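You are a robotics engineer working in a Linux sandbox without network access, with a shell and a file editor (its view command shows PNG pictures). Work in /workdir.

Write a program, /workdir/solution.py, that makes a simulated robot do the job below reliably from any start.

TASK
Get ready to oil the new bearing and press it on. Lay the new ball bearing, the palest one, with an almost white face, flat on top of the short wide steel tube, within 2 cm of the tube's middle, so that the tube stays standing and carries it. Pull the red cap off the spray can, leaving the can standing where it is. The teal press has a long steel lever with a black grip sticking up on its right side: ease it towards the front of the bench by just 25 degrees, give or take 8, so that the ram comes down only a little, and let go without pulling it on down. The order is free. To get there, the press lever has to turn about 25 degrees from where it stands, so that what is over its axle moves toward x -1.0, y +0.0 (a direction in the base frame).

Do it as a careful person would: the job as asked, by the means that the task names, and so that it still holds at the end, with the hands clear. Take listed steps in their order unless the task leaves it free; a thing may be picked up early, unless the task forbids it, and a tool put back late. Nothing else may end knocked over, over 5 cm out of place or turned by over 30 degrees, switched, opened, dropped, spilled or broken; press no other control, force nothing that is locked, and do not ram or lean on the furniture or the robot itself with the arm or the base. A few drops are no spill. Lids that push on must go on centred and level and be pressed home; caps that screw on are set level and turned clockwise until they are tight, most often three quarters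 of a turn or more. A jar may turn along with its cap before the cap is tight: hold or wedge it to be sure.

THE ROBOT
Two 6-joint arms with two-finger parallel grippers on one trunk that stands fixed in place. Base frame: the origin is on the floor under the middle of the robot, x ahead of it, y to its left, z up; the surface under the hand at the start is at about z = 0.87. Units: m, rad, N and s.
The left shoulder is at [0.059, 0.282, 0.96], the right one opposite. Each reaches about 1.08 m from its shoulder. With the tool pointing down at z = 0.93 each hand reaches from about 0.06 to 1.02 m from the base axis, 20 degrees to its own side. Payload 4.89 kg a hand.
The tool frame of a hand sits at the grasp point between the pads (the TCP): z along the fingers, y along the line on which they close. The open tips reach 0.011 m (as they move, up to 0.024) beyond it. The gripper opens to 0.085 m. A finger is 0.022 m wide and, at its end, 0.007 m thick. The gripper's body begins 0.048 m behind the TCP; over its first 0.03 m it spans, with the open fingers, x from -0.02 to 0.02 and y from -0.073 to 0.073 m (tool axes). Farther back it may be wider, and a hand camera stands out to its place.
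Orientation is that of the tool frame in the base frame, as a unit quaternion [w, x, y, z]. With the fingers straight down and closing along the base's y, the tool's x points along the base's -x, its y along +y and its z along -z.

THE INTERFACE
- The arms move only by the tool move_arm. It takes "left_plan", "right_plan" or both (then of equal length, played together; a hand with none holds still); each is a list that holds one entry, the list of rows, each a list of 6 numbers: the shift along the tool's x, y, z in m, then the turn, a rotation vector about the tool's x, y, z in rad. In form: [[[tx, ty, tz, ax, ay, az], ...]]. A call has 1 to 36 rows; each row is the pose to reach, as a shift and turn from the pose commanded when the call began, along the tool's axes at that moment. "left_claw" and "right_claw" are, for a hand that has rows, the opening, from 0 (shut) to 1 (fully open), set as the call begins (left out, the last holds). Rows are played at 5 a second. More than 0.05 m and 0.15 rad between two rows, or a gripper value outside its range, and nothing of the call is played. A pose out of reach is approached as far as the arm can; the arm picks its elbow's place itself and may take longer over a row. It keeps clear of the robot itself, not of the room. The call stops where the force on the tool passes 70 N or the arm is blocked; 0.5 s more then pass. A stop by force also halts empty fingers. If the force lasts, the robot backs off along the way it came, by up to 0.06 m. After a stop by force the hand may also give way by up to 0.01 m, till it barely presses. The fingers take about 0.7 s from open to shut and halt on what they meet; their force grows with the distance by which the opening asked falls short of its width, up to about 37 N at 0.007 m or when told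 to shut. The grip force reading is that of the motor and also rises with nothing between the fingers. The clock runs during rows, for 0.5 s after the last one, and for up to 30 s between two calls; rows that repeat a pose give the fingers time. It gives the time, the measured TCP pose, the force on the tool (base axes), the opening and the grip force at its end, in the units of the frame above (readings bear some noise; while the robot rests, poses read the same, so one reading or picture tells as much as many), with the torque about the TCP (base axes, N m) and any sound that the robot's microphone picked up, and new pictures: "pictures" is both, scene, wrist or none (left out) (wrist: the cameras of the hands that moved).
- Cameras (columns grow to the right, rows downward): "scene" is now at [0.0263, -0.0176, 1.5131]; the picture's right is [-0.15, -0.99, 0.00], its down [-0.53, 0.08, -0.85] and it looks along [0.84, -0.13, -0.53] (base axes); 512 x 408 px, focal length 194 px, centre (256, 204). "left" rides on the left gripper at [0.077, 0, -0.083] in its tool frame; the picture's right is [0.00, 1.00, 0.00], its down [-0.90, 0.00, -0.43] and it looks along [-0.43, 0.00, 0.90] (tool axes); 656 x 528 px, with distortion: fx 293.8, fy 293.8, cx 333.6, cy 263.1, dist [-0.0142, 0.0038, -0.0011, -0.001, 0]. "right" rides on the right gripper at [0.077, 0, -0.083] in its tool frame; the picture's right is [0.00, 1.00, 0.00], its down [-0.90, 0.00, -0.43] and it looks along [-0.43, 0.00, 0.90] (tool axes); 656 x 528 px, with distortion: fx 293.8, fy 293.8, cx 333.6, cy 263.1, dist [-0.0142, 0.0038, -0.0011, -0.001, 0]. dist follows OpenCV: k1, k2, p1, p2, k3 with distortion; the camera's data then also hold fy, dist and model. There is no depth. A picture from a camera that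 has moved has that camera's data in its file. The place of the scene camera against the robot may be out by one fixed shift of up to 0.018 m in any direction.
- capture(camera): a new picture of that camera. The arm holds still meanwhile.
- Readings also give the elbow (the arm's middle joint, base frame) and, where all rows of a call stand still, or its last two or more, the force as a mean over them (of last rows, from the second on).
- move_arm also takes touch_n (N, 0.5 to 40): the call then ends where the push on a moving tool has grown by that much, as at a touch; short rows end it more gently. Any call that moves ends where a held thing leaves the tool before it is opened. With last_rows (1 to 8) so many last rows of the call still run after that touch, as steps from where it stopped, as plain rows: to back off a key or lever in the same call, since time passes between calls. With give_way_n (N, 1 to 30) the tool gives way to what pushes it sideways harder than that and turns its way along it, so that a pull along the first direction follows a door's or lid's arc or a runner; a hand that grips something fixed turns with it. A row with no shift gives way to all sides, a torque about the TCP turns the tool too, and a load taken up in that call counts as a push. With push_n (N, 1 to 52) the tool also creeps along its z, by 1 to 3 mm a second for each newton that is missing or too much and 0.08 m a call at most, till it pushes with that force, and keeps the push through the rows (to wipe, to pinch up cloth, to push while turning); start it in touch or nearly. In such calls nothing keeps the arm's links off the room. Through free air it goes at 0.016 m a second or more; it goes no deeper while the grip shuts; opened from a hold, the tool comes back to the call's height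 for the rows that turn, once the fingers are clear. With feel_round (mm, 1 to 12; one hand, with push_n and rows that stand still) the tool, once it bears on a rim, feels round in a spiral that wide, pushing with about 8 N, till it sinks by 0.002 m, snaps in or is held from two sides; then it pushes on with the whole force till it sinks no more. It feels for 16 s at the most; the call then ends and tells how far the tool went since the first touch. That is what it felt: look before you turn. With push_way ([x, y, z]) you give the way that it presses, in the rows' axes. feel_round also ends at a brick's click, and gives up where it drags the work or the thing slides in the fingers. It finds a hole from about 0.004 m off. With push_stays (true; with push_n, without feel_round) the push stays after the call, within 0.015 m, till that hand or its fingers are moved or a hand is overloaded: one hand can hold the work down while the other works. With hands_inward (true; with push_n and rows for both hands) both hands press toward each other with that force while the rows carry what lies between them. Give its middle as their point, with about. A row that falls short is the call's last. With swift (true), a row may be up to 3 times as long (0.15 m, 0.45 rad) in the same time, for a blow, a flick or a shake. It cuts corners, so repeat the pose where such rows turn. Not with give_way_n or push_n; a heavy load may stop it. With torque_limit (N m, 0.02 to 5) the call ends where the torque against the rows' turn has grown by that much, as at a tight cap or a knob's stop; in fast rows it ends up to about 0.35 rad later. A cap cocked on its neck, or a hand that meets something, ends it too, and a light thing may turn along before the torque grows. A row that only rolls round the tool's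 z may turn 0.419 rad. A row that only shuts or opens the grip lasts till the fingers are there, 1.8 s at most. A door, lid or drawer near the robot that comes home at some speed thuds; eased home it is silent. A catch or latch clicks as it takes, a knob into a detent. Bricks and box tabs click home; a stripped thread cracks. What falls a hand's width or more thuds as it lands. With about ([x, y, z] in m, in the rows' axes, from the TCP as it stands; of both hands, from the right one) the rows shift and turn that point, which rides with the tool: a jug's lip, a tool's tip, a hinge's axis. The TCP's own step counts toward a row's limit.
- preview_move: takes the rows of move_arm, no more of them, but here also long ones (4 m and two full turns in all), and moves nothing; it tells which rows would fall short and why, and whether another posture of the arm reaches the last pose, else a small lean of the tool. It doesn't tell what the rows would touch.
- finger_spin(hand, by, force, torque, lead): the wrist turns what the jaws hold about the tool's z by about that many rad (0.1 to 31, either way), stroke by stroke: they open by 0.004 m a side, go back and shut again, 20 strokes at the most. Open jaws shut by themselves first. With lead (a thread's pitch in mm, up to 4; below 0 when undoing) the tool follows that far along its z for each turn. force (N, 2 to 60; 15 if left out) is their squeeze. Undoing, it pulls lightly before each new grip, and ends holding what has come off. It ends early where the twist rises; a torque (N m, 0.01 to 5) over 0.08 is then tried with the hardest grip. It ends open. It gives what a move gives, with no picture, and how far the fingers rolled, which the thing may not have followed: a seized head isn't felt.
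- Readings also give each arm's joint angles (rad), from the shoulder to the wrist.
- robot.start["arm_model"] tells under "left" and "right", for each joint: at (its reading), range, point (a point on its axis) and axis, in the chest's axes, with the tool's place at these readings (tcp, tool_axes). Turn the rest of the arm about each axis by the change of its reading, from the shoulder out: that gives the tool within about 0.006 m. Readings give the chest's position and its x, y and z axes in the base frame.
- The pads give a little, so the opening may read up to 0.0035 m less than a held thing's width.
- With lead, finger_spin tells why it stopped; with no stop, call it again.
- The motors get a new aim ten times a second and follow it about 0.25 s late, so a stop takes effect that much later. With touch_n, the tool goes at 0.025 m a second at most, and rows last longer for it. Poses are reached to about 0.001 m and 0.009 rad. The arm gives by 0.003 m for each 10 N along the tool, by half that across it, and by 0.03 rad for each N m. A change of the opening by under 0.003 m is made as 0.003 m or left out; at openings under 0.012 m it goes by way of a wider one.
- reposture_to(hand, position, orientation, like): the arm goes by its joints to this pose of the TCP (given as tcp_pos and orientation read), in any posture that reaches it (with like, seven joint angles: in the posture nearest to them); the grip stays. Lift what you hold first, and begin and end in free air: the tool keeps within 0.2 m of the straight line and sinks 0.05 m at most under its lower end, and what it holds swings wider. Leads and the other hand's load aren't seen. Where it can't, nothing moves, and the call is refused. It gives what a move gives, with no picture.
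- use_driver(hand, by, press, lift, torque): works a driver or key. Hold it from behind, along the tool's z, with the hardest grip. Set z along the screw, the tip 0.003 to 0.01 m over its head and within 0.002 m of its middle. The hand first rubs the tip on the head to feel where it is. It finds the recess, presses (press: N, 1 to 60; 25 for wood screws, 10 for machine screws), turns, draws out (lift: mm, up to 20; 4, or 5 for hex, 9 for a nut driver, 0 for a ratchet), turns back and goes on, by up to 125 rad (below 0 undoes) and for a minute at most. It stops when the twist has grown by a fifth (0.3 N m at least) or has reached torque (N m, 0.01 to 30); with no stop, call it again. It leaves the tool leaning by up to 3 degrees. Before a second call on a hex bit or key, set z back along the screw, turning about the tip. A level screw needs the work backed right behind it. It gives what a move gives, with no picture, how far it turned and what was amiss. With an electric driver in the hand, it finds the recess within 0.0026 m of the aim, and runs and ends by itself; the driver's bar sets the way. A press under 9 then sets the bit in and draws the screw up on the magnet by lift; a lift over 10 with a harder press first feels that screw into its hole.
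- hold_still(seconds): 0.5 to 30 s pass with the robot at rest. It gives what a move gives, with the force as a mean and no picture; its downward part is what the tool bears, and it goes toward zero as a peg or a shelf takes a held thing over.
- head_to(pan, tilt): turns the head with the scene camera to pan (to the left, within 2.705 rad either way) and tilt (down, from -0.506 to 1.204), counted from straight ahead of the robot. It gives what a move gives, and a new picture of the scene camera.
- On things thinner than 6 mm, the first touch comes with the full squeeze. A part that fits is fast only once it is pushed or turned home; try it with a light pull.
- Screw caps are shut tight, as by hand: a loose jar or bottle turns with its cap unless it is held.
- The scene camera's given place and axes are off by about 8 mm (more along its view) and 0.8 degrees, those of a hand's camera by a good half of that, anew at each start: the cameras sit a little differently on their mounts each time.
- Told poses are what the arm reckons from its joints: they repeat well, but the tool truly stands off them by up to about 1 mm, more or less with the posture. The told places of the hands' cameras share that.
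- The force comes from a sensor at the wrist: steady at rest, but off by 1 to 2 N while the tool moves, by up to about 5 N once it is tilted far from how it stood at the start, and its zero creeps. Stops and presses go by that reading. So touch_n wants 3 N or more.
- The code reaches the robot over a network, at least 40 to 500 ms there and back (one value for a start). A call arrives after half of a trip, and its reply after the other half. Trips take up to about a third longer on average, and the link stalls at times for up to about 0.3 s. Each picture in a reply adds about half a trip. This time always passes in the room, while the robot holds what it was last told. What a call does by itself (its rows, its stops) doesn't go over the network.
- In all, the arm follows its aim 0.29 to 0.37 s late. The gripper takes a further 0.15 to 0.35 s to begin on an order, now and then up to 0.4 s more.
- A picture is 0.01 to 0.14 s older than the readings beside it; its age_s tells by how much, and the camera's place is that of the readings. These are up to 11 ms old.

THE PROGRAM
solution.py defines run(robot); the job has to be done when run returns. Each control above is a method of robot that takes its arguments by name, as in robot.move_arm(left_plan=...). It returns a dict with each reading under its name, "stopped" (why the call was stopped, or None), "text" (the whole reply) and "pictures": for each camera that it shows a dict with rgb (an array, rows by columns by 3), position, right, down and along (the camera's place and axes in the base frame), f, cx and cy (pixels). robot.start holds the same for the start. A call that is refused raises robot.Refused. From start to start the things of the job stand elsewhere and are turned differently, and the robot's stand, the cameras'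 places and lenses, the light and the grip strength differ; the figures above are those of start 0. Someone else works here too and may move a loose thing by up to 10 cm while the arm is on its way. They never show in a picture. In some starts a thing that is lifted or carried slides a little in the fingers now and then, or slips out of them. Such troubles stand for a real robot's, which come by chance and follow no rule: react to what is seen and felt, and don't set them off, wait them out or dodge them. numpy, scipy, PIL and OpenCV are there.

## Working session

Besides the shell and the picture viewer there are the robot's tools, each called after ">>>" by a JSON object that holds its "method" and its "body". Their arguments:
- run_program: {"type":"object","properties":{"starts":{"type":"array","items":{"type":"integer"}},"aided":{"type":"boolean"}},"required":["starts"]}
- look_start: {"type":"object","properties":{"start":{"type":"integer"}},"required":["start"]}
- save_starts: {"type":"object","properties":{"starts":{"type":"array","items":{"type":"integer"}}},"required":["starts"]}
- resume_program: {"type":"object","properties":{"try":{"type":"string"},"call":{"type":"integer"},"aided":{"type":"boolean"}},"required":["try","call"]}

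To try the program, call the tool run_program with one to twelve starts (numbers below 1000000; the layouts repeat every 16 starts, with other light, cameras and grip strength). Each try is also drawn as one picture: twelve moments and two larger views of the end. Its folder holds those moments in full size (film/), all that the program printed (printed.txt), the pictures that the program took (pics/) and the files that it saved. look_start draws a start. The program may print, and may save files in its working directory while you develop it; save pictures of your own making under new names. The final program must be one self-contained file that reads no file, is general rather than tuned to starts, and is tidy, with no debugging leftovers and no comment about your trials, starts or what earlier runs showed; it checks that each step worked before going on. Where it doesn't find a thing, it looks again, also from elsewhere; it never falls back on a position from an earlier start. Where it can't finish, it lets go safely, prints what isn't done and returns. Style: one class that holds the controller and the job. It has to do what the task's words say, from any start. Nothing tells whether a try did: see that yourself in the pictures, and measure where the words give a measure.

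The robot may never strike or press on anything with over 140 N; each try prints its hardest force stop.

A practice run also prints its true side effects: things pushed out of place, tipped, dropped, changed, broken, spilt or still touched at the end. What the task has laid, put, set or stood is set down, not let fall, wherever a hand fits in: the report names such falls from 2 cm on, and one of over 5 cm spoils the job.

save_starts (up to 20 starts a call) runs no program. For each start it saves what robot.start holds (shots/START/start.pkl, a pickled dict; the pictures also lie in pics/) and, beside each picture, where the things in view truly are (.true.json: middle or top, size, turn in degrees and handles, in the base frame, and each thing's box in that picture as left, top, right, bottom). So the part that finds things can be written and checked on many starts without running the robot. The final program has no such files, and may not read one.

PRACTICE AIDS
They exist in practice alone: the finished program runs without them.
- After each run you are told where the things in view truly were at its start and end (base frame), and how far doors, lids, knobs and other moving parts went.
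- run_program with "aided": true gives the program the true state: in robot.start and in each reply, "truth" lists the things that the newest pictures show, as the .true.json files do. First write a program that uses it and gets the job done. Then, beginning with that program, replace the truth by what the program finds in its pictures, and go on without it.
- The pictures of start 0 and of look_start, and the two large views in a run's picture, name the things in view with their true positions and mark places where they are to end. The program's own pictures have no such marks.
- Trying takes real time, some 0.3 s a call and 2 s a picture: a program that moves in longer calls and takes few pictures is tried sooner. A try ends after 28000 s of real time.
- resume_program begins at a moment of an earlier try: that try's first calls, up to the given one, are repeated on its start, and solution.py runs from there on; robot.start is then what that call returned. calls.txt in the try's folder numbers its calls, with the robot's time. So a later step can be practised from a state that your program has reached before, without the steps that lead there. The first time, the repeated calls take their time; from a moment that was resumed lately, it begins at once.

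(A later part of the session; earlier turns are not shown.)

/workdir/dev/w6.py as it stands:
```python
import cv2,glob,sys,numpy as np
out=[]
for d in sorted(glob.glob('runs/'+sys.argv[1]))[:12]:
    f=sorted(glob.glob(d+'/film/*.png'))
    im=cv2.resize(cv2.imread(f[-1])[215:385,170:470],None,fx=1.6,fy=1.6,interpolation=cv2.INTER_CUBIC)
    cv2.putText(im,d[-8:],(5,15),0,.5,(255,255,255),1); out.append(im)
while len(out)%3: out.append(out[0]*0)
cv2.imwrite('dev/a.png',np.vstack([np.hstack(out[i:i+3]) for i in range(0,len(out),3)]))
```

View /workdir/dev/a.png

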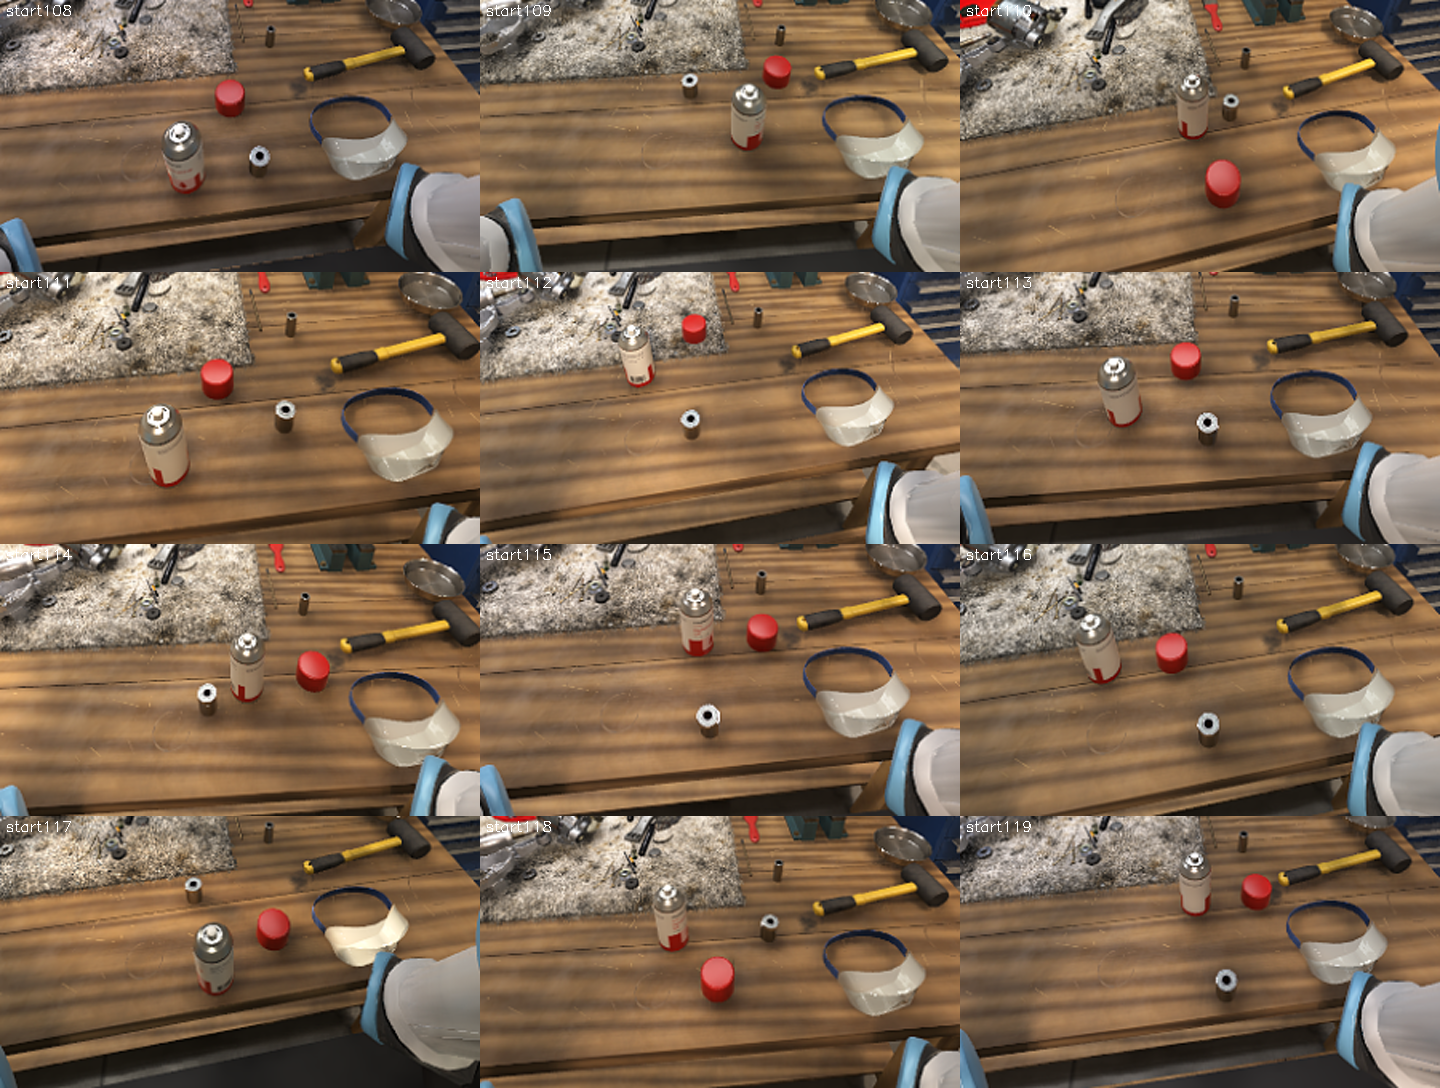

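>>> {"method": "run_program", "body": {"starts": [120,121,122,123,124,125,126,127,128,129,130,131]}}

```text
start 120: the program ran to its end; ended at 234 s after 102 calls; force stops 0; side effects: none; picture: runs/020_start120/film.png
truly, at the start (base frame, m): new bearing middle [0.587, 0.42, 0.882], turned -120.0 degrees; wide drift tube middle [0.47, -0.042, 0.89], turned 92.0 degrees; penetrating oil can middle [0.374, -0.033, 0.951], turned 32.0 degrees; press lever middle [0.875, -0.378, 1.402], turned to 0.0 degrees (shut 0.0, open 190.0); press ram middle [0.78, -0.32, 1.325], slid to 0.0 (shut 0.0, open 0.112); lid middle [0.374, -0.033, 1.023], turned 32.0 degrees; pulley screw middle [0.614, 0.251, 0.885], turned -90.0 degrees; long bolt middle [0.608, 0.294, 0.884], turned 131.0 degrees; rubber foot middle [0.585, 0.229, 0.882], turned -90.0 degrees; narrow drift tube middle [0.58, -0.15, 0.9], turned -90.0 degrees; belt pulley middle [0.614, 0.251, 0.884], turned -90.0 degrees; long bolt middle [0.615, 0.283, 0.882], turned 13.0 degrees; long bolt middle [0.616, 0.274, 0.88], turned 147.0 degrees; long bolt middle [0.635, 0.299, 0.884], turned -3.0 degrees; short screw middle [0.631, 0.264, 0.881], turned 75.0 degrees; short driver bit middle [0.647, 0.242, 0.886], turned 61.0 degrees
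truly, at the end (base frame, m): new bearing middle [0.469, -0.042, 0.915], turned -120.0 degrees; wide drift tube middle [0.47, -0.042, 0.89], turned 92.0 degrees; penetrating oil can middle [0.373, -0.033, 0.951], turned 31.0 degrees; press lever middle [0.816, -0.378, 1.41], turned to 24.0 degrees (shut 0.0, open 190.0); rubber mallet middle [0.49, -0.37, 0.899], turned -82.0 degrees; motor end shield middle [0.651, 0.552, 0.916], turned -49.0 degrees; old bearing middle [0.638, 0.507, 0.882], turned -70.0 degrees; steel parts dish middle [0.65, -0.52, 0.891], turned -90.0 degrees; safety goggles middle [0.32, -0.27, 0.907], turned -80.0 degrees; press ram middle [0.78, -0.32, 1.311], slid to 0.0138 (shut 0.0, open 0.112); long bolt middle [0.608, 0.294, 0.884], turned 131.0 degrees; long bolt middle [0.615, 0.283, 0.882], turned 13.0 degrees; grub screw middle [0.585, 0.261, 0.879], turned 131.0 degrees
truly, parts that move: press lever turns from 0 (shut) to 190 (open) degrees: 0 at the start, 0 to 24 on the way, 24 at the end; press ram slides from 0 (shut) to 112 (open) mm: 0 at the start, 0 to 13.8 on the way, 13.8 at the end; inner ring turns from 0 (shut) to 360 (open) degrees: 0 at the start, 0 to 0 on the way, -0 at the end; inner ring turns from 0 (shut) to 360 (open) degrees: 0 at the start, 0 to 0 on the way, -0 at the end; inner ring turns from 0 (shut) to 360 (open) degrees: 0 at the start, 0 to 0 on the way, 0 at the end
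All three steps are done.

start 121: the program ran to its end; ended at 205 s after 102 calls; force stops 0; side effects: none; picture: runs/020_start121/film.png
truly, at the start (base frame, m): new bearing middle [0.587, 0.42, 0.882], turned -120.0 degrees; wide drift tube middle [0.288, 0.026, 0.89], turned 104.0 degrees; penetrating oil can middle [0.422, -0.049, 0.951], turned 3.0 degrees; press lever middle [0.875, -0.378, 1.402], turned to 0.0 degrees (shut 0.0, open 190.0); press ram middle [0.78, -0.32, 1.325], slid to 0.0 (shut 0.0, open 0.112); lid middle [0.422, -0.049, 1.023], turned 3.0 degrees; pulley screw middle [0.614, 0.251, 0.885], turned -90.0 degrees; long bolt middle [0.608, 0.294, 0.884], turned 131.0 degrees; rubber foot middle [0.585, 0.229, 0.882], turned -90.0 degrees; narrow drift tube middle [0.58, -0.15, 0.9], turned -90.0 degrees; belt pulley middle [0.614, 0.251, 0.884], turned -90.0 degrees; long bolt middle [0.615, 0.283, 0.882], turned 13.0 degrees; long bolt middle [0.616, 0.274, 0.88], turned 147.0 degrees; long bolt middle [0.635, 0.299, 0.884], turned -3.0 degrees; short screw middle [0.631, 0.264, 0.881], turned 75.0 degrees; short driver bit middle [0.647, 0.242, 0.886], turned 61.0 degrees
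truly, at the end (base frame, m): new bearing middle [0.286, 0.026, 0.915], turned -135.0 degrees; wide drift tube middle [0.288, 0.026, 0.89], turned 104.0 degrees; penetrating oil can middle [0.422, -0.049, 0.951], turned 3.0 degrees; press lever middle [0.816, -0.378, 1.41], turned to 24.0 degrees (shut 0.0, open 190.0); rubber mallet middle [0.49, -0.37, 0.899], turned -82.0 degrees; motor end shield middle [0.651, 0.552, 0.916], turned -49.0 degrees; old bearing middle [0.638, 0.507, 0.882], turned -70.0 degrees; steel parts dish middle [0.65, -0.52, 0.891], turned -90.0 degrees; safety goggles middle [0.32, -0.27, 0.907], turned -80.0 degrees; press ram middle [0.78, -0.32, 1.311], slid to 0.0138 (shut 0.0, open 0.112); long bolt middle [0.608, 0.294, 0.884], turned 131.0 degrees; long bolt middle [0.635, 0.299, 0.884], turned -3.0 degrees; long bolt middle [0.615, 0.283, 0.882], turned 13.0 degrees; grub screw middle [0.585, 0.261, 0.879], turned 131.0 degrees
truly, parts that move: press lever turns from 0 (shut) to 190 (open) degrees: 0 at the start, 0 to 24 on the way, 24 at the end; press ram slides from 0 (shut) to 112 (open) mm: 0 at the start, 0 to 13.8 on the way, 13.8 at the end; inner ring turns from 0 (shut) to 360 (open) degrees: 0 at the start, 0 to 0 on the way, -0 at the end; inner ring turns from 0 (shut) to 360 (open) degrees: 0 at the start, 0 to 0 on the way, -0 at the end; inner ring turns from 0 (shut) to 360 (open) degrees: 0 at the start, 0 to 0 on the way, 0 at the end
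All three steps are done.

start 122: the program ran to its end; ended at 222 s after 102 calls; force stops 0; side effects: none; picture: runs/020_start122/film.png
truly, at the start (base frame, m): new bearing middle [0.587, 0.37, 0.882], turned -120.0 degrees; wide drift tube middle [0.314, -0.036, 0.89], turned 34.0 degrees; penetrating oil can middle [0.361, 0.056, 0.951], turned -173.0 degrees; press lever middle [0.875, -0.428, 1.402], turned to 0.0 degrees (shut 0.0, open 190.0); press ram middle [0.78, -0.37, 1.325], slid to 0.0 (shut 0.0, open 0.112); lid middle [0.361, 0.056, 1.023], turned -173.0 degrees; narrow drift tube middle [0.58, -0.2, 0.9], turned -90.0 degrees; long bolt middle [0.608, 0.244, 0.884], turned 131.0 degrees; pulley screw middle [0.614, 0.201, 0.885], turned -90.0 degrees; grub screw middle [0.585, 0.211, 0.879], turned 131.0 degrees; long bolt middle [0.615, 0.233, 0.882], turned 13.0 degrees; inner ring middle [0.587, 0.37, 0.882], turned to 0.0 degrees (shut 0.0, open 360.0); long bolt middle [0.635, 0.249, 0.884], turned -3.0 degrees; belt pulley middle [0.614, 0.201, 0.884], turned -90.0 degrees; rubber foot middle [0.585, 0.179, 0.882], turned -90.0 degrees; long bolt middle [0.616, 0.224, 0.88], turned 147.0 degrees
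truly, at the end (base frame, m): new bearing middle [0.314, -0.038, 0.915], turned -120.0 degrees; wide drift tube middle [0.314, -0.036, 0.89], turned 34.0 degrees; penetrating oil can middle [0.361, 0.056, 0.951], turned -174.0 degrees; press lever middle [0.816, -0.428, 1.41], turned to 24.2 degrees (shut 0.0, open 190.0); rubber mallet middle [0.49, -0.42, 0.899], turned -82.0 degrees; safety goggles middle [0.32, -0.32, 0.907], turned -80.0 degrees; motor end shield middle [0.651, 0.502, 0.916], turned -49.0 degrees; press ram middle [0.78, -0.37, 1.311], slid to 0.0139 (shut 0.0, open 0.112); old bearing middle [0.638, 0.457, 0.882], turned -70.0 degrees; steel parts dish middle [0.65, -0.57, 0.891], turned -90.0 degrees
truly, parts that move: press lever turns from 0 (shut) to 190 (open) degrees: 0 at the start, 0 to 24.2 on the way, 24.2 at the end; press ram slides from 0 (shut) to 112 (open) mm: 0 at the start, 0 to 13.9 on the way, 13.9 at the end; inner ring turns from 0 (shut) to 360 (open) degrees: 0 at the start, 0 to 0 on the way, -0 at the end; inner ring turns from 0 (shut) to 360 (open) degrees: 0 at the start, 0 to 0 on the way, 0 at the end; inner ring turns from 0 (shut) to 360 (open) degrees: 0 at the start, 0 to 0 on the way, 0 at the end; inner ring turns from 0 (shut) to 360 (open) degrees: -0 at the start, -0 to -0 on the way, -0 at the end
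All three steps are done.

start 123: the program ran to its end; ended at 216 s after 102 calls; force stops 0; side effects: none; picture: runs/020_start123/film.png
truly, at the start (base frame, m): new bearing middle [0.587, 0.42, 0.882], turned -120.0 degrees; wide drift tube middle [0.411, -0.083, 0.89], turned -119.0 degrees; penetrating oil can middle [0.343, 0.016, 0.951], turned -121.0 degrees; press lever middle [0.875, -0.378, 1.402], turned to 0.0 degrees (shut 0.0, open 190.0); press ram middle [0.78, -0.32, 1.325], slid to 0.0 (shut 0.0, open 0.112); pulley screw middle [0.614, 0.251, 0.885], turned -90.0 degrees; long bolt middle [0.608, 0.294, 0.884], turned 131.0 degrees; rubber foot middle [0.585, 0.229, 0.882], turned -90.0 degrees; belt pulley middle [0.614, 0.251, 0.884], turned -90.0 degrees; long bolt middle [0.615, 0.283, 0.882], turned 13.0 degrees; narrow drift tube middle [0.58, -0.15, 0.9], turned -90.0 degrees; long bolt middle [0.616, 0.274, 0.88], turned 147.0 degrees; long bolt middle [0.635, 0.299, 0.884], turned -3.0 degrees; short screw middle [0.631, 0.264, 0.881], turned 75.0 degrees; short driver bit middle [0.647, 0.242, 0.886], turned 61.0 degrees; lid middle [0.343, 0.016, 1.023], turned -121.0 degrees
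truly, at the end (base frame, m): new bearing middle [0.411, -0.084, 0.915], turned -120.0 degrees; wide drift tube middle [0.411, -0.083, 0.89], turned -119.0 degrees; penetrating oil can middle [0.343, 0.016, 0.951], turned -120.0 degrees; press lever middle [0.816, -0.378, 1.41], turned to 24.2 degrees (shut 0.0, open 190.0); rubber mallet middle [0.49, -0.37, 0.899], turned -82.0 degrees; motor end shield middle [0.651, 0.552, 0.916], turned -49.0 degrees; old bearing middle [0.638, 0.507, 0.882], turned -70.0 degrees; steel parts dish middle [0.65, -0.52, 0.891], turned -90.0 degrees; safety goggles middle [0.32, -0.27, 0.907], turned -80.0 degrees; press ram middle [0.78, -0.32, 1.311], slid to 0.014 (shut 0.0, open 0.112)
truly, parts that move: press lever turns from 0 (shut) to 190 (open) degrees: 0 at the start, 0 to 24.2 on the way, 24.2 at the end; press ram slides from 0 (shut) to 112 (open) mm: 0 at the start, 0 to 14 on the way, 14 at the end; inner ring turns from 0 (shut) to 360 (open) degrees: 0 at the start, 0 to 0 on the way, -0 at the end; inner ring turns from 0 (shut) to 360 (open) degrees: 0 at the start, 0 to 0 on the way, 0 at the end; inner ring turns from 0 (shut) to 360 (open) degrees: 0 at the start, 0 to 0 on the way, 0 at the end; inner ring turns from 0 (shut) to 360 (open) degrees: -0 at the start, -0 to -0 on the way, -0 at the end
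All three steps are done.

start 124: the program ran to its end; ended at 219 s after 103 calls; force stops 0; side effects: none; picture: runs/020_start124/film.png
truly, at the start (base frame, m): new bearing middle [0.587, 0.42, 0.882], turned -120.0 degrees; wide drift tube middle [0.284, -0.071, 0.89], turned 60.0 degrees; penetrating oil can middle [0.287, 0.059, 0.951], turned -113.0 degrees; press lever middle [0.875, -0.378, 1.402], turned to 0.0 degrees (shut 0.0, open 190.0); press ram middle [0.78, -0.32, 1.325], slid to 0.0 (shut 0.0, open 0.112); pulley screw middle [0.614, 0.251, 0.885], turned -90.0 degrees; long bolt middle [0.608, 0.294, 0.884], turned 131.0 degrees; rubber foot middle [0.585, 0.229, 0.882], turned -90.0 degrees; narrow drift tube middle [0.58, -0.15, 0.9], turned -90.0 degrees; belt pulley middle [0.614, 0.251, 0.884], turned -90.0 degrees; long bolt middle [0.615, 0.283, 0.882], turned 13.0 degrees; long bolt middle [0.616, 0.274, 0.88], turned 147.0 degrees; long bolt middle [0.635, 0.299, 0.884], turned -3.0 degrees; short screw middle [0.631, 0.264, 0.881], turned 75.0 degrees; short driver bit middle [0.647, 0.242, 0.886], turned 61.0 degrees; lid middle [0.287, 0.059, 1.023], turned -113.0 degrees
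truly, at the end (base frame, m): new bearing middle [0.283, -0.073, 0.915], turned -121.0 degrees; wide drift tube middle [0.284, -0.071, 0.89], turned 60.0 degrees; penetrating oil can middle [0.287, 0.059, 0.951], turned -113.0 degrees; press lever middle [0.816, -0.378, 1.41], turned to 24.0 degrees (shut 0.0, open 190.0); rubber mallet middle [0.49, -0.37, 0.899], turned -82.0 degrees; motor end shield middle [0.651, 0.552, 0.916], turned -49.0 degrees; old bearing middle [0.638, 0.507, 0.882], turned -70.0 degrees; steel parts dish middle [0.65, -0.52, 0.891], turned -90.0 degrees; safety goggles middle [0.32, -0.27, 0.907], turned -80.0 degrees; press ram middle [0.78, -0.32, 1.311], slid to 0.0138 (shut 0.0, open 0.112)
truly, parts that move: press lever turns from 0 (shut) to 190 (open) degrees: 0 at the start, 0 to 24 on the way, 24 at the end; press ram slides from 0 (shut) to 112 (open) mm: 0 at the start, 0 to 13.8 on the way, 13.8 at the end; inner ring turns from 0 (shut) to 360 (open) degrees: 0 at the start, 0 to 0.1 on the way, 0.1 at the end; inner ring turns from 0 (shut) to 360 (open) degrees: 0 at the start, 0 to 0 on the way, 0 at the end; inner ring turns from 0 (shut) to 360 (open) degrees: 0 at the start, 0 to 0 on the way, 0 at the end; inner ring turns from 0 (shut) to 360 (open) degrees: 0.1 at the start, 0.1 to 0.1 on the way, 0.1 at the end
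All three steps are done.

start 125: the program ran to its end; ended at 205 s after 102 calls; force stops 0; side effects: none; picture: runs/020_start125/film.png
truly, at the start (base frame, m): new bearing middle [0.587, 0.37, 0.882], turned -120.0 degrees; wide drift tube middle [0.445, 0.038, 0.89], turned -71.0 degrees; penetrating oil can middle [0.338, -0.078, 0.951], turned -26.0 degrees; press lever middle [0.875, -0.428, 1.402], turned to 0.0 degrees (shut 0.0, open 190.0); press ram middle [0.78, -0.37, 1.325], slid to 0.0 (shut 0.0, open 0.112); lid middle [0.338, -0.078, 1.023], turned -26.0 degrees; narrow drift tube middle [0.58, -0.2, 0.9], turned -90.0 degrees; long bolt middle [0.608, 0.244, 0.884], turned 131.0 degrees; pulley screw middle [0.614, 0.201, 0.885], turned -90.0 degrees; grub screw middle [0.585, 0.211, 0.879], turned 131.0 degrees; long bolt middle [0.615, 0.233, 0.882], turned 13.0 degrees; inner ring middle [0.587, 0.37, 0.882], turned to 0.0 degrees (shut 0.0, open 360.0); long bolt middle [0.635, 0.249, 0.884], turned -3.0 degrees; belt pulley middle [0.614, 0.201, 0.884], turned -90.0 degrees; rubber foot middle [0.585, 0.179, 0.882], turned -90.0 degrees; long bolt middle [0.616, 0.224, 0.88], turned 147.0 degrees
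truly, at the end (base frame, m): new bearing middle [0.444, 0.037, 0.915], turned -119.0 degrees; wide drift tube middle [0.445, 0.038, 0.89], turned -71.0 degrees; penetrating oil can middle [0.337, -0.078, 0.951], turned -26.0 degrees; press lever middle [0.816, -0.428, 1.41], turned to 24.1 degrees (shut 0.0, open 190.0); rubber mallet middle [0.49, -0.42, 0.899], turned -82.0 degrees; safety goggles middle [0.32, -0.32, 0.907], turned -80.0 degrees; motor end shield middle [0.651, 0.502, 0.916], turned -49.0 degrees; press ram middle [0.78, -0.37, 1.311], slid to 0.0139 (shut 0.0, open 0.112); old bearing middle [0.638, 0.457, 0.882], turned -70.0 degrees; steel parts dish middle [0.65, -0.57, 0.891], turned -90.0 degrees
truly, parts that move: press lever turns from 0 (shut) to 190 (open) degrees: 0 at the start, 0 to 24.1 on the way, 24.1 at the end; press ram slides from 0 (shut) to 112 (open) mm: 0 at the start, 0 to 13.9 on the way, 13.9 at the end; inner ring turns from 0 (shut) to 360 (open) degrees: 0 at the start, 0 to 0 on the way, -0 at the end; inner ring turns from 0 (shut) to 360 (open) degrees: 0 at the start, 0 to 0 on the way, 0 at the end; inner ring turns from 0 (shut) to 360 (open) degrees: 0 at the start, 0 to 0 on the way, 0 at the end
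All three steps are done.

start 126: the program ran to its end; ended at 227 s after 102 calls; force stops 0; side effects: none; picture: runs/020_start126/film.png
truly, at the start (base frame, m): new bearing middle [0.587, 0.32, 0.882], turned -120.0 degrees; wide drift tube middle [0.447, -0.169, 0.89], turned -75.0 degrees; penetrating oil can middle [0.435, -0.082, 0.951], turned 46.0 degrees; press lever middle [0.875, -0.478, 1.402], turned to 0.0 degrees (shut 0.0, open 190.0); lid middle [0.435, -0.082, 1.023], turned 46.0 degrees; narrow drift tube middle [0.58, -0.25, 0.9], turned -90.0 degrees; inner ring middle [0.587, 0.32, 0.882], turned to 0.0 degrees (shut 0.0, open 360.0); long bolt middle [0.608, 0.194, 0.884], turned 131.0 degrees; long bolt middle [0.635, 0.199, 0.884], turned -3.0 degrees; long bolt middle [0.615, 0.183, 0.882], turned 13.0 degrees; grub screw middle [0.585, 0.161, 0.879], turned 131.0 degrees; pulley screw middle [0.614, 0.151, 0.885], turned -90.0 degrees; long bolt middle [0.616, 0.174, 0.88], turned 147.0 degrees; belt pulley middle [0.614, 0.151, 0.884], turned -90.0 degrees; rubber foot middle [0.585, 0.129, 0.882], turned -90.0 degrees; short screw middle [0.631, 0.164, 0.881], turned 75.0 degrees
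truly, at the end (base frame, m): new bearing middle [0.447, -0.169, 0.915], turned -116.0 degrees; wide drift tube middle [0.447, -0.169, 0.89], turned -75.0 degrees; penetrating oil can middle [0.435, -0.082, 0.951], turned 46.0 degrees; press lever middle [0.815, -0.478, 1.41], turned to 24.3 degrees (shut 0.0, open 190.0); rubber mallet middle [0.49, -0.47, 0.899], turned -82.0 degrees; safety goggles middle [0.32, -0.37, 0.907], turned -80.0 degrees; press ram middle [0.78, -0.42, 1.311], slid to 0.014 (shut 0.0, open 0.112); motor end shield middle [0.651, 0.452, 0.916], turned -49.0 degrees; old bearing middle [0.638, 0.407, 0.882], turned -70.0 degrees; steel parts dish middle [0.65, -0.62, 0.891], turned -90.0 degrees; narrow drift tube middle [0.58, -0.25, 0.9], turned -90.0 degrees
truly, parts that move: press lever turns from 0 (shut) to 190 (open) degrees: 0 at the start, 0 to 24.3 on the way, 24.3 at the end; inner ring turns from 0 (shut) to 360 (open) degrees: 0 at the start, 0 to 0 on the way, 0 at the end; inner ring turns from 0 (shut) to 360 (open) degrees: 0 at the start, 0 to 0 on the way, 0 at the end; inner ring turns from 0 (shut) to 360 (open) degrees: 0 at the start, 0 to 0 on the way, 0 at the end; press ram slides from 0 (shut) to 112 (open) mm: 0 at the start, 0 to 14 on the way, 14 at the end
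All three steps are done.

start 127: the program ran to its end; ended at 211 s after 102 calls; force stops 0; side effects: none; picture: runs/020_start127/film.png
truly, at the start (base frame, m): new bearing middle [0.637, 0.37, 0.882], turned -120.0 degrees; wide drift tube middle [0.412, -0.139, 0.89], turned -136.0 degrees; penetrating oil can middle [0.359, 0.066, 0.951], turned 67.0 degrees; press lever middle [0.925, -0.428, 1.402], turned to 0.0 degrees (shut 0.0, open 190.0); lid middle [0.359, 0.066, 1.023], turned 67.0 degrees; press ram middle [0.83, -0.37, 1.325], slid to 0.0 (shut 0.0, open 0.112); narrow drift tube middle [0.63, -0.2, 0.9], turned -90.0 degrees; safety goggles middle [0.371, -0.324, 0.907], turned -78.0 degrees; long bolt middle [0.658, 0.244, 0.884], turned 131.0 degrees; grub screw middle [0.635, 0.211, 0.879], turned 131.0 degrees; inner ring middle [0.637, 0.37, 0.882], turned to 0.0 degrees (shut 0.0, open 360.0); pulley screw middle [0.664, 0.201, 0.885], turned -90.0 degrees; long bolt middle [0.665, 0.233, 0.882], turned 13.0 degrees; rubber foot middle [0.635, 0.179, 0.882], turned -90.0 degrees; belt pulley middle [0.664, 0.201, 0.884], turned -90.0 degrees; long bolt middle [0.685, 0.249, 0.884], turned -3.0 degrees
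truly, at the end (base frame, m): new bearing middle [0.411, -0.139, 0.915], turned -120.0 degrees; wide drift tube middle [0.412, -0.139, 0.89], turned -136.0 degrees; penetrating oil can middle [0.358, 0.066, 0.951], turned 67.0 degrees; press lever middle [0.866, -0.428, 1.41], turned to 24.2 degrees (shut 0.0, open 190.0); rubber mallet middle [0.54, -0.42, 0.899], turned -82.0 degrees; safety goggles middle [0.371, -0.324, 0.907], turned -78.0 degrees; motor end shield middle [0.701, 0.502, 0.916], turned -49.0 degrees; old bearing middle [0.688, 0.457, 0.882], turned -70.0 degrees; steel parts dish middle [0.7, -0.57, 0.891], turned -90.0 degrees; press ram middle [0.83, -0.37, 1.311], slid to 0.014 (shut 0.0, open 0.112)
truly, parts that move: press lever turns from 0 (shut) to 190 (open) degrees: 0 at the start, 0 to 24.2 on the way, 24.2 at the end; press ram slides from 0 (shut) to 112 (open) mm: 0 at the start, 0 to 14 on the way, 14 at the end; inner ring turns from 0 (shut) to 360 (open) degrees: 0 at the start, 0 to 0 on the way, 0 at the end; inner ring turns from 0 (shut) to 360 (open) degrees: 0 at the start, 0 to 0 on the way, 0 at the end; inner ring turns from 0 (shut) to 360 (open) degrees: 0 at the start, 0 to 0 on the way, 0 at the end; inner ring turns from 0 (shut) to 360 (open) degrees: 0 at the start, 0 to 0 on the way, 0 at the end
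All three steps are done.

start 128: the program ran to its end; ended at 219 s after 102 calls; force stops 0; side effects: none; picture: runs/020_start128/film.png
truly, at the start (base frame, m): new bearing middle [0.637, 0.37, 0.882], turned -120.0 degrees; wide drift tube middle [0.367, 0.001, 0.89], turned 18.0 degrees; penetrating oil can middle [0.512, 0.111, 0.951], turned 146.0 degrees; press lever middle [0.925, -0.428, 1.402], turned to 0.0 degrees (shut 0.0, open 190.0); lid middle [0.512, 0.111, 1.023], turned 146.0 degrees; press ram middle [0.83, -0.37, 1.325], slid to 0.0 (shut 0.0, open 0.112); narrow drift tube middle [0.63, -0.2, 0.9], turned -90.0 degrees; safety goggles middle [0.371, -0.324, 0.907], turned -78.0 degrees; long bolt middle [0.658, 0.244, 0.884], turned 131.0 degrees; grub screw middle [0.635, 0.211, 0.879], turned 131.0 degrees; inner ring middle [0.637, 0.37, 0.882], turned to 0.0 degrees (shut 0.0, open 360.0); pulley screw middle [0.664, 0.201, 0.885], turned -90.0 degrees; long bolt middle [0.665, 0.233, 0.882], turned 13.0 degrees; rubber foot middle [0.635, 0.179, 0.882], turned -90.0 degrees; belt pulley middle [0.664, 0.201, 0.884], turned -90.0 degrees; long bolt middle [0.685, 0.249, 0.884], turned -3.0 degrees
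truly, at the end (base frame, m): new bearing middle [0.367, 0.001, 0.915], turned -133.0 degrees; wide drift tube middle [0.367, 0.001, 0.89], turned 18.0 degrees; penetrating oil can middle [0.512, 0.111, 0.951], turned 146.0 degrees; press lever middle [0.867, -0.428, 1.41], turned to 23.8 degrees (shut 0.0, open 190.0); rubber mallet middle [0.54, -0.42, 0.899], turned -82.0 degrees; safety goggles middle [0.371, -0.324, 0.907], turned -78.0 degrees; motor end shield middle [0.701, 0.502, 0.916], turned -49.0 degrees; old bearing middle [0.688, 0.457, 0.882], turned -70.0 degrees; steel parts dish middle [0.7, -0.57, 0.891], turned -90.0 degrees; press ram middle [0.83, -0.37, 1.311], slid to 0.0137 (shut 0.0, open 0.112)
truly, parts that move: press lever turns from 0 (shut) to 190 (open) degrees: 0 at the start, 0 to 23.8 on the way, 23.8 at the end; press ram slides from 0 (shut) to 112 (open) mm: 0 at the start, 0 to 13.7 on the way, 13.7 at the end; inner ring turns from 0 (shut) to 360 (open) degrees: 0 at the start, 0 to 0 on the way, 0 at the end; inner ring turns from 0 (shut) to 360 (open) degrees: 0 at the start, 0 to 0 on the way, 0 at the end; inner ring turns from 0 (shut) to 360 (open) degrees: 0 at the start, 0 to 0 on the way, 0 at the end
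All three steps are done.

start 129: the program ran to its end; ended at 220 s after 102 calls; force stops 0; side effects: none; picture: runs/020_start129/film.png
truly, at the start (base frame, m): new bearing middle [0.587, 0.42, 0.882], turned -120.0 degrees; wide drift tube middle [0.292, -0.06, 0.89], turned -175.0 degrees; penetrating oil can middle [0.348, 0.095, 0.951], turned 58.0 degrees; press lever middle [0.875, -0.378, 1.402], turned to 0.0 degrees (shut 0.0, open 190.0); press ram middle [0.78, -0.32, 1.325], slid to 0.0 (shut 0.0, open 0.112); lid middle [0.348, 0.095, 1.023], turned 58.0 degrees; pulley screw middle [0.614, 0.251, 0.885], turned -90.0 degrees; long bolt middle [0.608, 0.294, 0.884], turned 131.0 degrees; rubber foot middle [0.585, 0.229, 0.882], turned -90.0 degrees; narrow drift tube middle [0.58, -0.15, 0.9], turned -90.0 degrees; belt pulley middle [0.614, 0.251, 0.884], turned -90.0 degrees; long bolt middle [0.615, 0.283, 0.882], turned 13.0 degrees; long bolt middle [0.616, 0.274, 0.88], turned 147.0 degrees; long bolt middle [0.635, 0.299, 0.884], turned -3.0 degrees; short screw middle [0.631, 0.264, 0.881], turned 75.0 degrees; short driver bit middle [0.647, 0.242, 0.886], turned 61.0 degrees
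truly, at the end (base frame, m): new bearing middle [0.293, -0.058, 0.915], turned -123.0 degrees; wide drift tube middle [0.292, -0.06, 0.89], turned -175.0 degrees; penetrating oil can middle [0.347, 0.095, 0.951], turned 57.0 degrees; press lever middle [0.816, -0.378, 1.41], turned to 24.2 degrees (shut 0.0, open 190.0); rubber mallet middle [0.49, -0.37, 0.899], turned -82.0 degrees; motor end shield middle [0.651, 0.552, 0.916], turned -49.0 degrees; old bearing middle [0.638, 0.507, 0.882], turned -70.0 degrees; steel parts dish middle [0.65, -0.52, 0.891], turned -90.0 degrees; safety goggles middle [0.32, -0.27, 0.907], turned -80.0 degrees; press ram middle [0.78, -0.32, 1.311], slid to 0.0139 (shut 0.0, open 0.112)
truly, parts that move: press lever turns from 0 (shut) to 190 (open) degrees: 0 at the start, 0 to 24.2 on the way, 24.2 at the end; press ram slides from 0 (shut) to 112 (open) mm: 0 at the start, 0 to 13.9 on the way, 13.9 at the end; inner ring turns from 0 (shut) to 360 (open) degrees: 0 at the start, 0 to 0 on the way, 0 at the end; inner ring turns from 0 (shut) to 360 (open) degrees: 0 at the start, 0 to 0 on the way, 0 at the end; inner ring turns from 0 (shut) to 360 (open) degrees: 0 at the start, 0 to 0 on the way, 0 at the end; inner ring turns from 0 (shut) to 360 (open) degrees: 0 at the start, 0 to 0 on the way, 0 at the end
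All three steps are done.

start 130: the program ran to its end; ended at 211 s after 103 calls; force stops 0; side effects: none; picture: runs/020_start130/film.png
truly, at the start (base frame, m): new bearing middle [0.587, 0.37, 0.882], turned -120.0 degrees; wide drift tube middle [0.357, 0.034, 0.89], turned -10.0 degrees; penetrating oil can middle [0.393, -0.043, 0.951], turned 66.0 degrees; press lever middle [0.875, -0.428, 1.402], turned to 0.0 degrees (shut 0.0, open 190.0); press ram middle [0.78, -0.37, 1.325], slid to 0.0 (shut 0.0, open 0.112); lid middle [0.393, -0.043, 1.023], turned 66.0 degrees; narrow drift tube middle [0.58, -0.2, 0.9], turned -90.0 degrees; long bolt middle [0.608, 0.244, 0.884], turned 131.0 degrees; pulley screw middle [0.614, 0.201, 0.885], turned -90.0 degrees; grub screw middle [0.585, 0.211, 0.879], turned 131.0 degrees; long bolt middle [0.615, 0.233, 0.882], turned 13.0 degrees; inner ring middle [0.587, 0.37, 0.882], turned to 0.0 degrees (shut 0.0, open 360.0); long bolt middle [0.635, 0.249, 0.884], turned -3.0 degrees; belt pulley middle [0.614, 0.201, 0.884], turned -90.0 degrees; rubber foot middle [0.585, 0.179, 0.882], turned -90.0 degrees; long bolt middle [0.616, 0.224, 0.88], turned 147.0 degrees
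truly, at the end (base frame, m): new bearing middle [0.357, 0.034, 0.915], turned -103.0 degrees; wide drift tube middle [0.357, 0.034, 0.89], turned -10.0 degrees; penetrating oil can middle [0.394, -0.044, 0.951], turned 67.0 degrees; press lever middle [0.817, -0.428, 1.41], turned to 23.8 degrees (shut 0.0, open 190.0); rubber mallet middle [0.49, -0.42, 0.899], turned -82.0 degrees; safety goggles middle [0.32, -0.32, 0.907], turned -80.0 degrees; motor end shield middle [0.651, 0.502, 0.916], turned -49.0 degrees; press ram middle [0.78, -0.37, 1.311], slid to 0.0137 (shut 0.0, open 0.112); old bearing middle [0.638, 0.457, 0.882], turned -70.0 degrees; steel parts dish middle [0.65, -0.57, 0.891], turned -90.0 degrees
truly, parts that move: press lever turns from 0 (shut) to 190 (open) degrees: 0 at the start, 0 to 23.8 on the way, 23.8 at the end; press ram slides from 0 (shut) to 112 (open) mm: 0 at the start, 0 to 13.7 on the way, 13.7 at the end; inner ring turns from 0 (shut) to 360 (open) degrees: 0 at the start, 0 to 0 on the way, -0 at the end; inner ring turns from 0 (shut) to 360 (open) degrees: 0 at the start, 0 to 0 on the way, 0 at the end; inner ring turns from 0 (shut) to 360 (open) degrees: 0 at the start, 0 to 0 on the way, 0 at the end; inner ring turns from 0 (shut) to 360 (open) degrees: -0 at the start, -0 to -0 on the way, -0 at the end
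All three steps are done.

start 131: the program ran to its end; ended at 204 s after 102 calls; force stops 0; side effects: none; picture: runs/020_start131/film.png
truly, at the start (base frame, m): new bearing middle [0.587, 0.42, 0.882], turned -120.0 degrees; wide drift tube middle [0.28, -0.008, 0.89], turned 141.0 degrees; penetrating oil can middle [0.448, 0.006, 0.951], turned -50.0 degrees; press lever middle [0.875, -0.378, 1.402], turned to 0.0 degrees (shut 0.0, open 190.0); press ram middle [0.78, -0.32, 1.325], slid to 0.0 (shut 0.0, open 0.112); lid middle [0.448, 0.006, 1.023], turned -50.0 degrees; pulley screw middle [0.614, 0.251, 0.885], turned -90.0 degrees; long bolt middle [0.608, 0.294, 0.884], turned 131.0 degrees; rubber foot middle [0.585, 0.229, 0.882], turned -90.0 degrees; narrow drift tube middle [0.58, -0.15, 0.9], turned -90.0 degrees; belt pulley middle [0.614, 0.251, 0.884], turned -90.0 degrees; long bolt middle [0.615, 0.283, 0.882], turned 13.0 degrees; long bolt middle [0.616, 0.274, 0.88], turned 147.0 degrees; long bolt middle [0.635, 0.299, 0.884], turned -3.0 degrees; short screw middle [0.631, 0.264, 0.881], turned 75.0 degrees; short driver bit middle [0.647, 0.242, 0.886], turned 61.0 degrees
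truly, at the end (base frame, m): new bearing middle [0.278, -0.008, 0.915], turned -135.0 degrees; wide drift tube middle [0.28, -0.008, 0.89], turned 141.0 degrees; penetrating oil can middle [0.449, 0.006, 0.951], turned -49.0 degrees; press lever middle [0.816, -0.378, 1.41], turned to 24.2 degrees (shut 0.0, open 190.0); rubber mallet middle [0.49, -0.37, 0.899], turned -82.0 degrees; motor end shield middle [0.651, 0.552, 0.916], turned -49.0 degrees; old bearing middle [0.638, 0.507, 0.882], turned -70.0 degrees; steel parts dish middle [0.65, -0.52, 0.891], turned -90.0 degrees; safety goggles middle [0.32, -0.27, 0.907], turned -80.0 degrees; press ram middle [0.78, -0.32, 1.311], slid to 0.0139 (shut 0.0, open 0.112)
truly, parts that move: press lever turns from 0 (shut) to 190 (open) degrees: 0 at the start, 0 to 24.2 on the way, 24.2 at the end; press ram slides from 0 (shut) to 112 (open) mm: 0 at the start, 0 to 13.9 on the way, 13.9 at the end; inner ring turns from 0 (shut) to 360 (open) degrees: 0 at the start, 0 to 0 on the way, 0 at the end; inner ring turns from 0 (shut) to 360 (open) degrees: 0 at the start, 0 to 0 on the way, 0 at the end; inner ring turns from 0 (shut) to 360 (open) degrees: 0 at the start, 0 to 0 on the way, 0 at the end
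All three steps are done.
```

```bash
cd /workdir && python dev/w6.py '020*' && md5sum solution.py dev/final_v2.py runs/019_start108/solution.py runs/020_start131/solution.py && cat runs/019*/printed.txt runs/020*/printed.txt | sort | uniq -c
```

```text
b8b92f4f25827eb03968634d3d05a1eb  solution.py
b8b92f4f25827eb03968634d3d05a1eb  dev/final_v2.py
b8b92f4f25827eb03968634d3d05a1eb  runs/019_start108/solution.py
b8b92f4f25827eb03968634d3d05a1eb  runs/020_start131/solution.py
     24 All three steps are done.
```

View /workdir/dev/a.png

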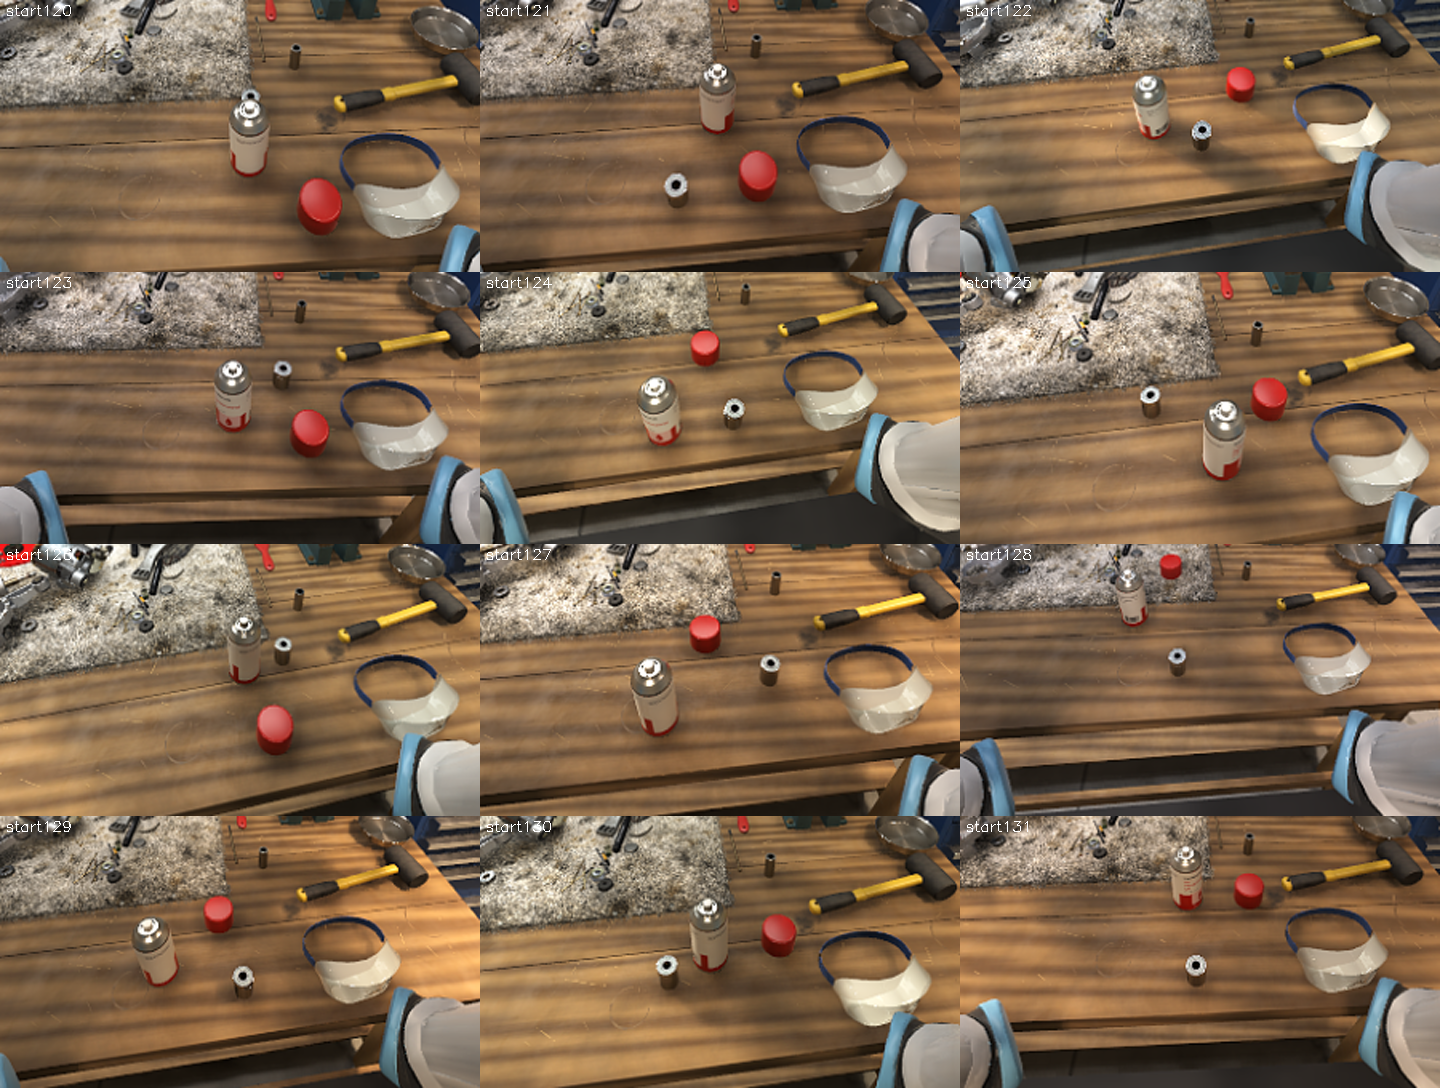

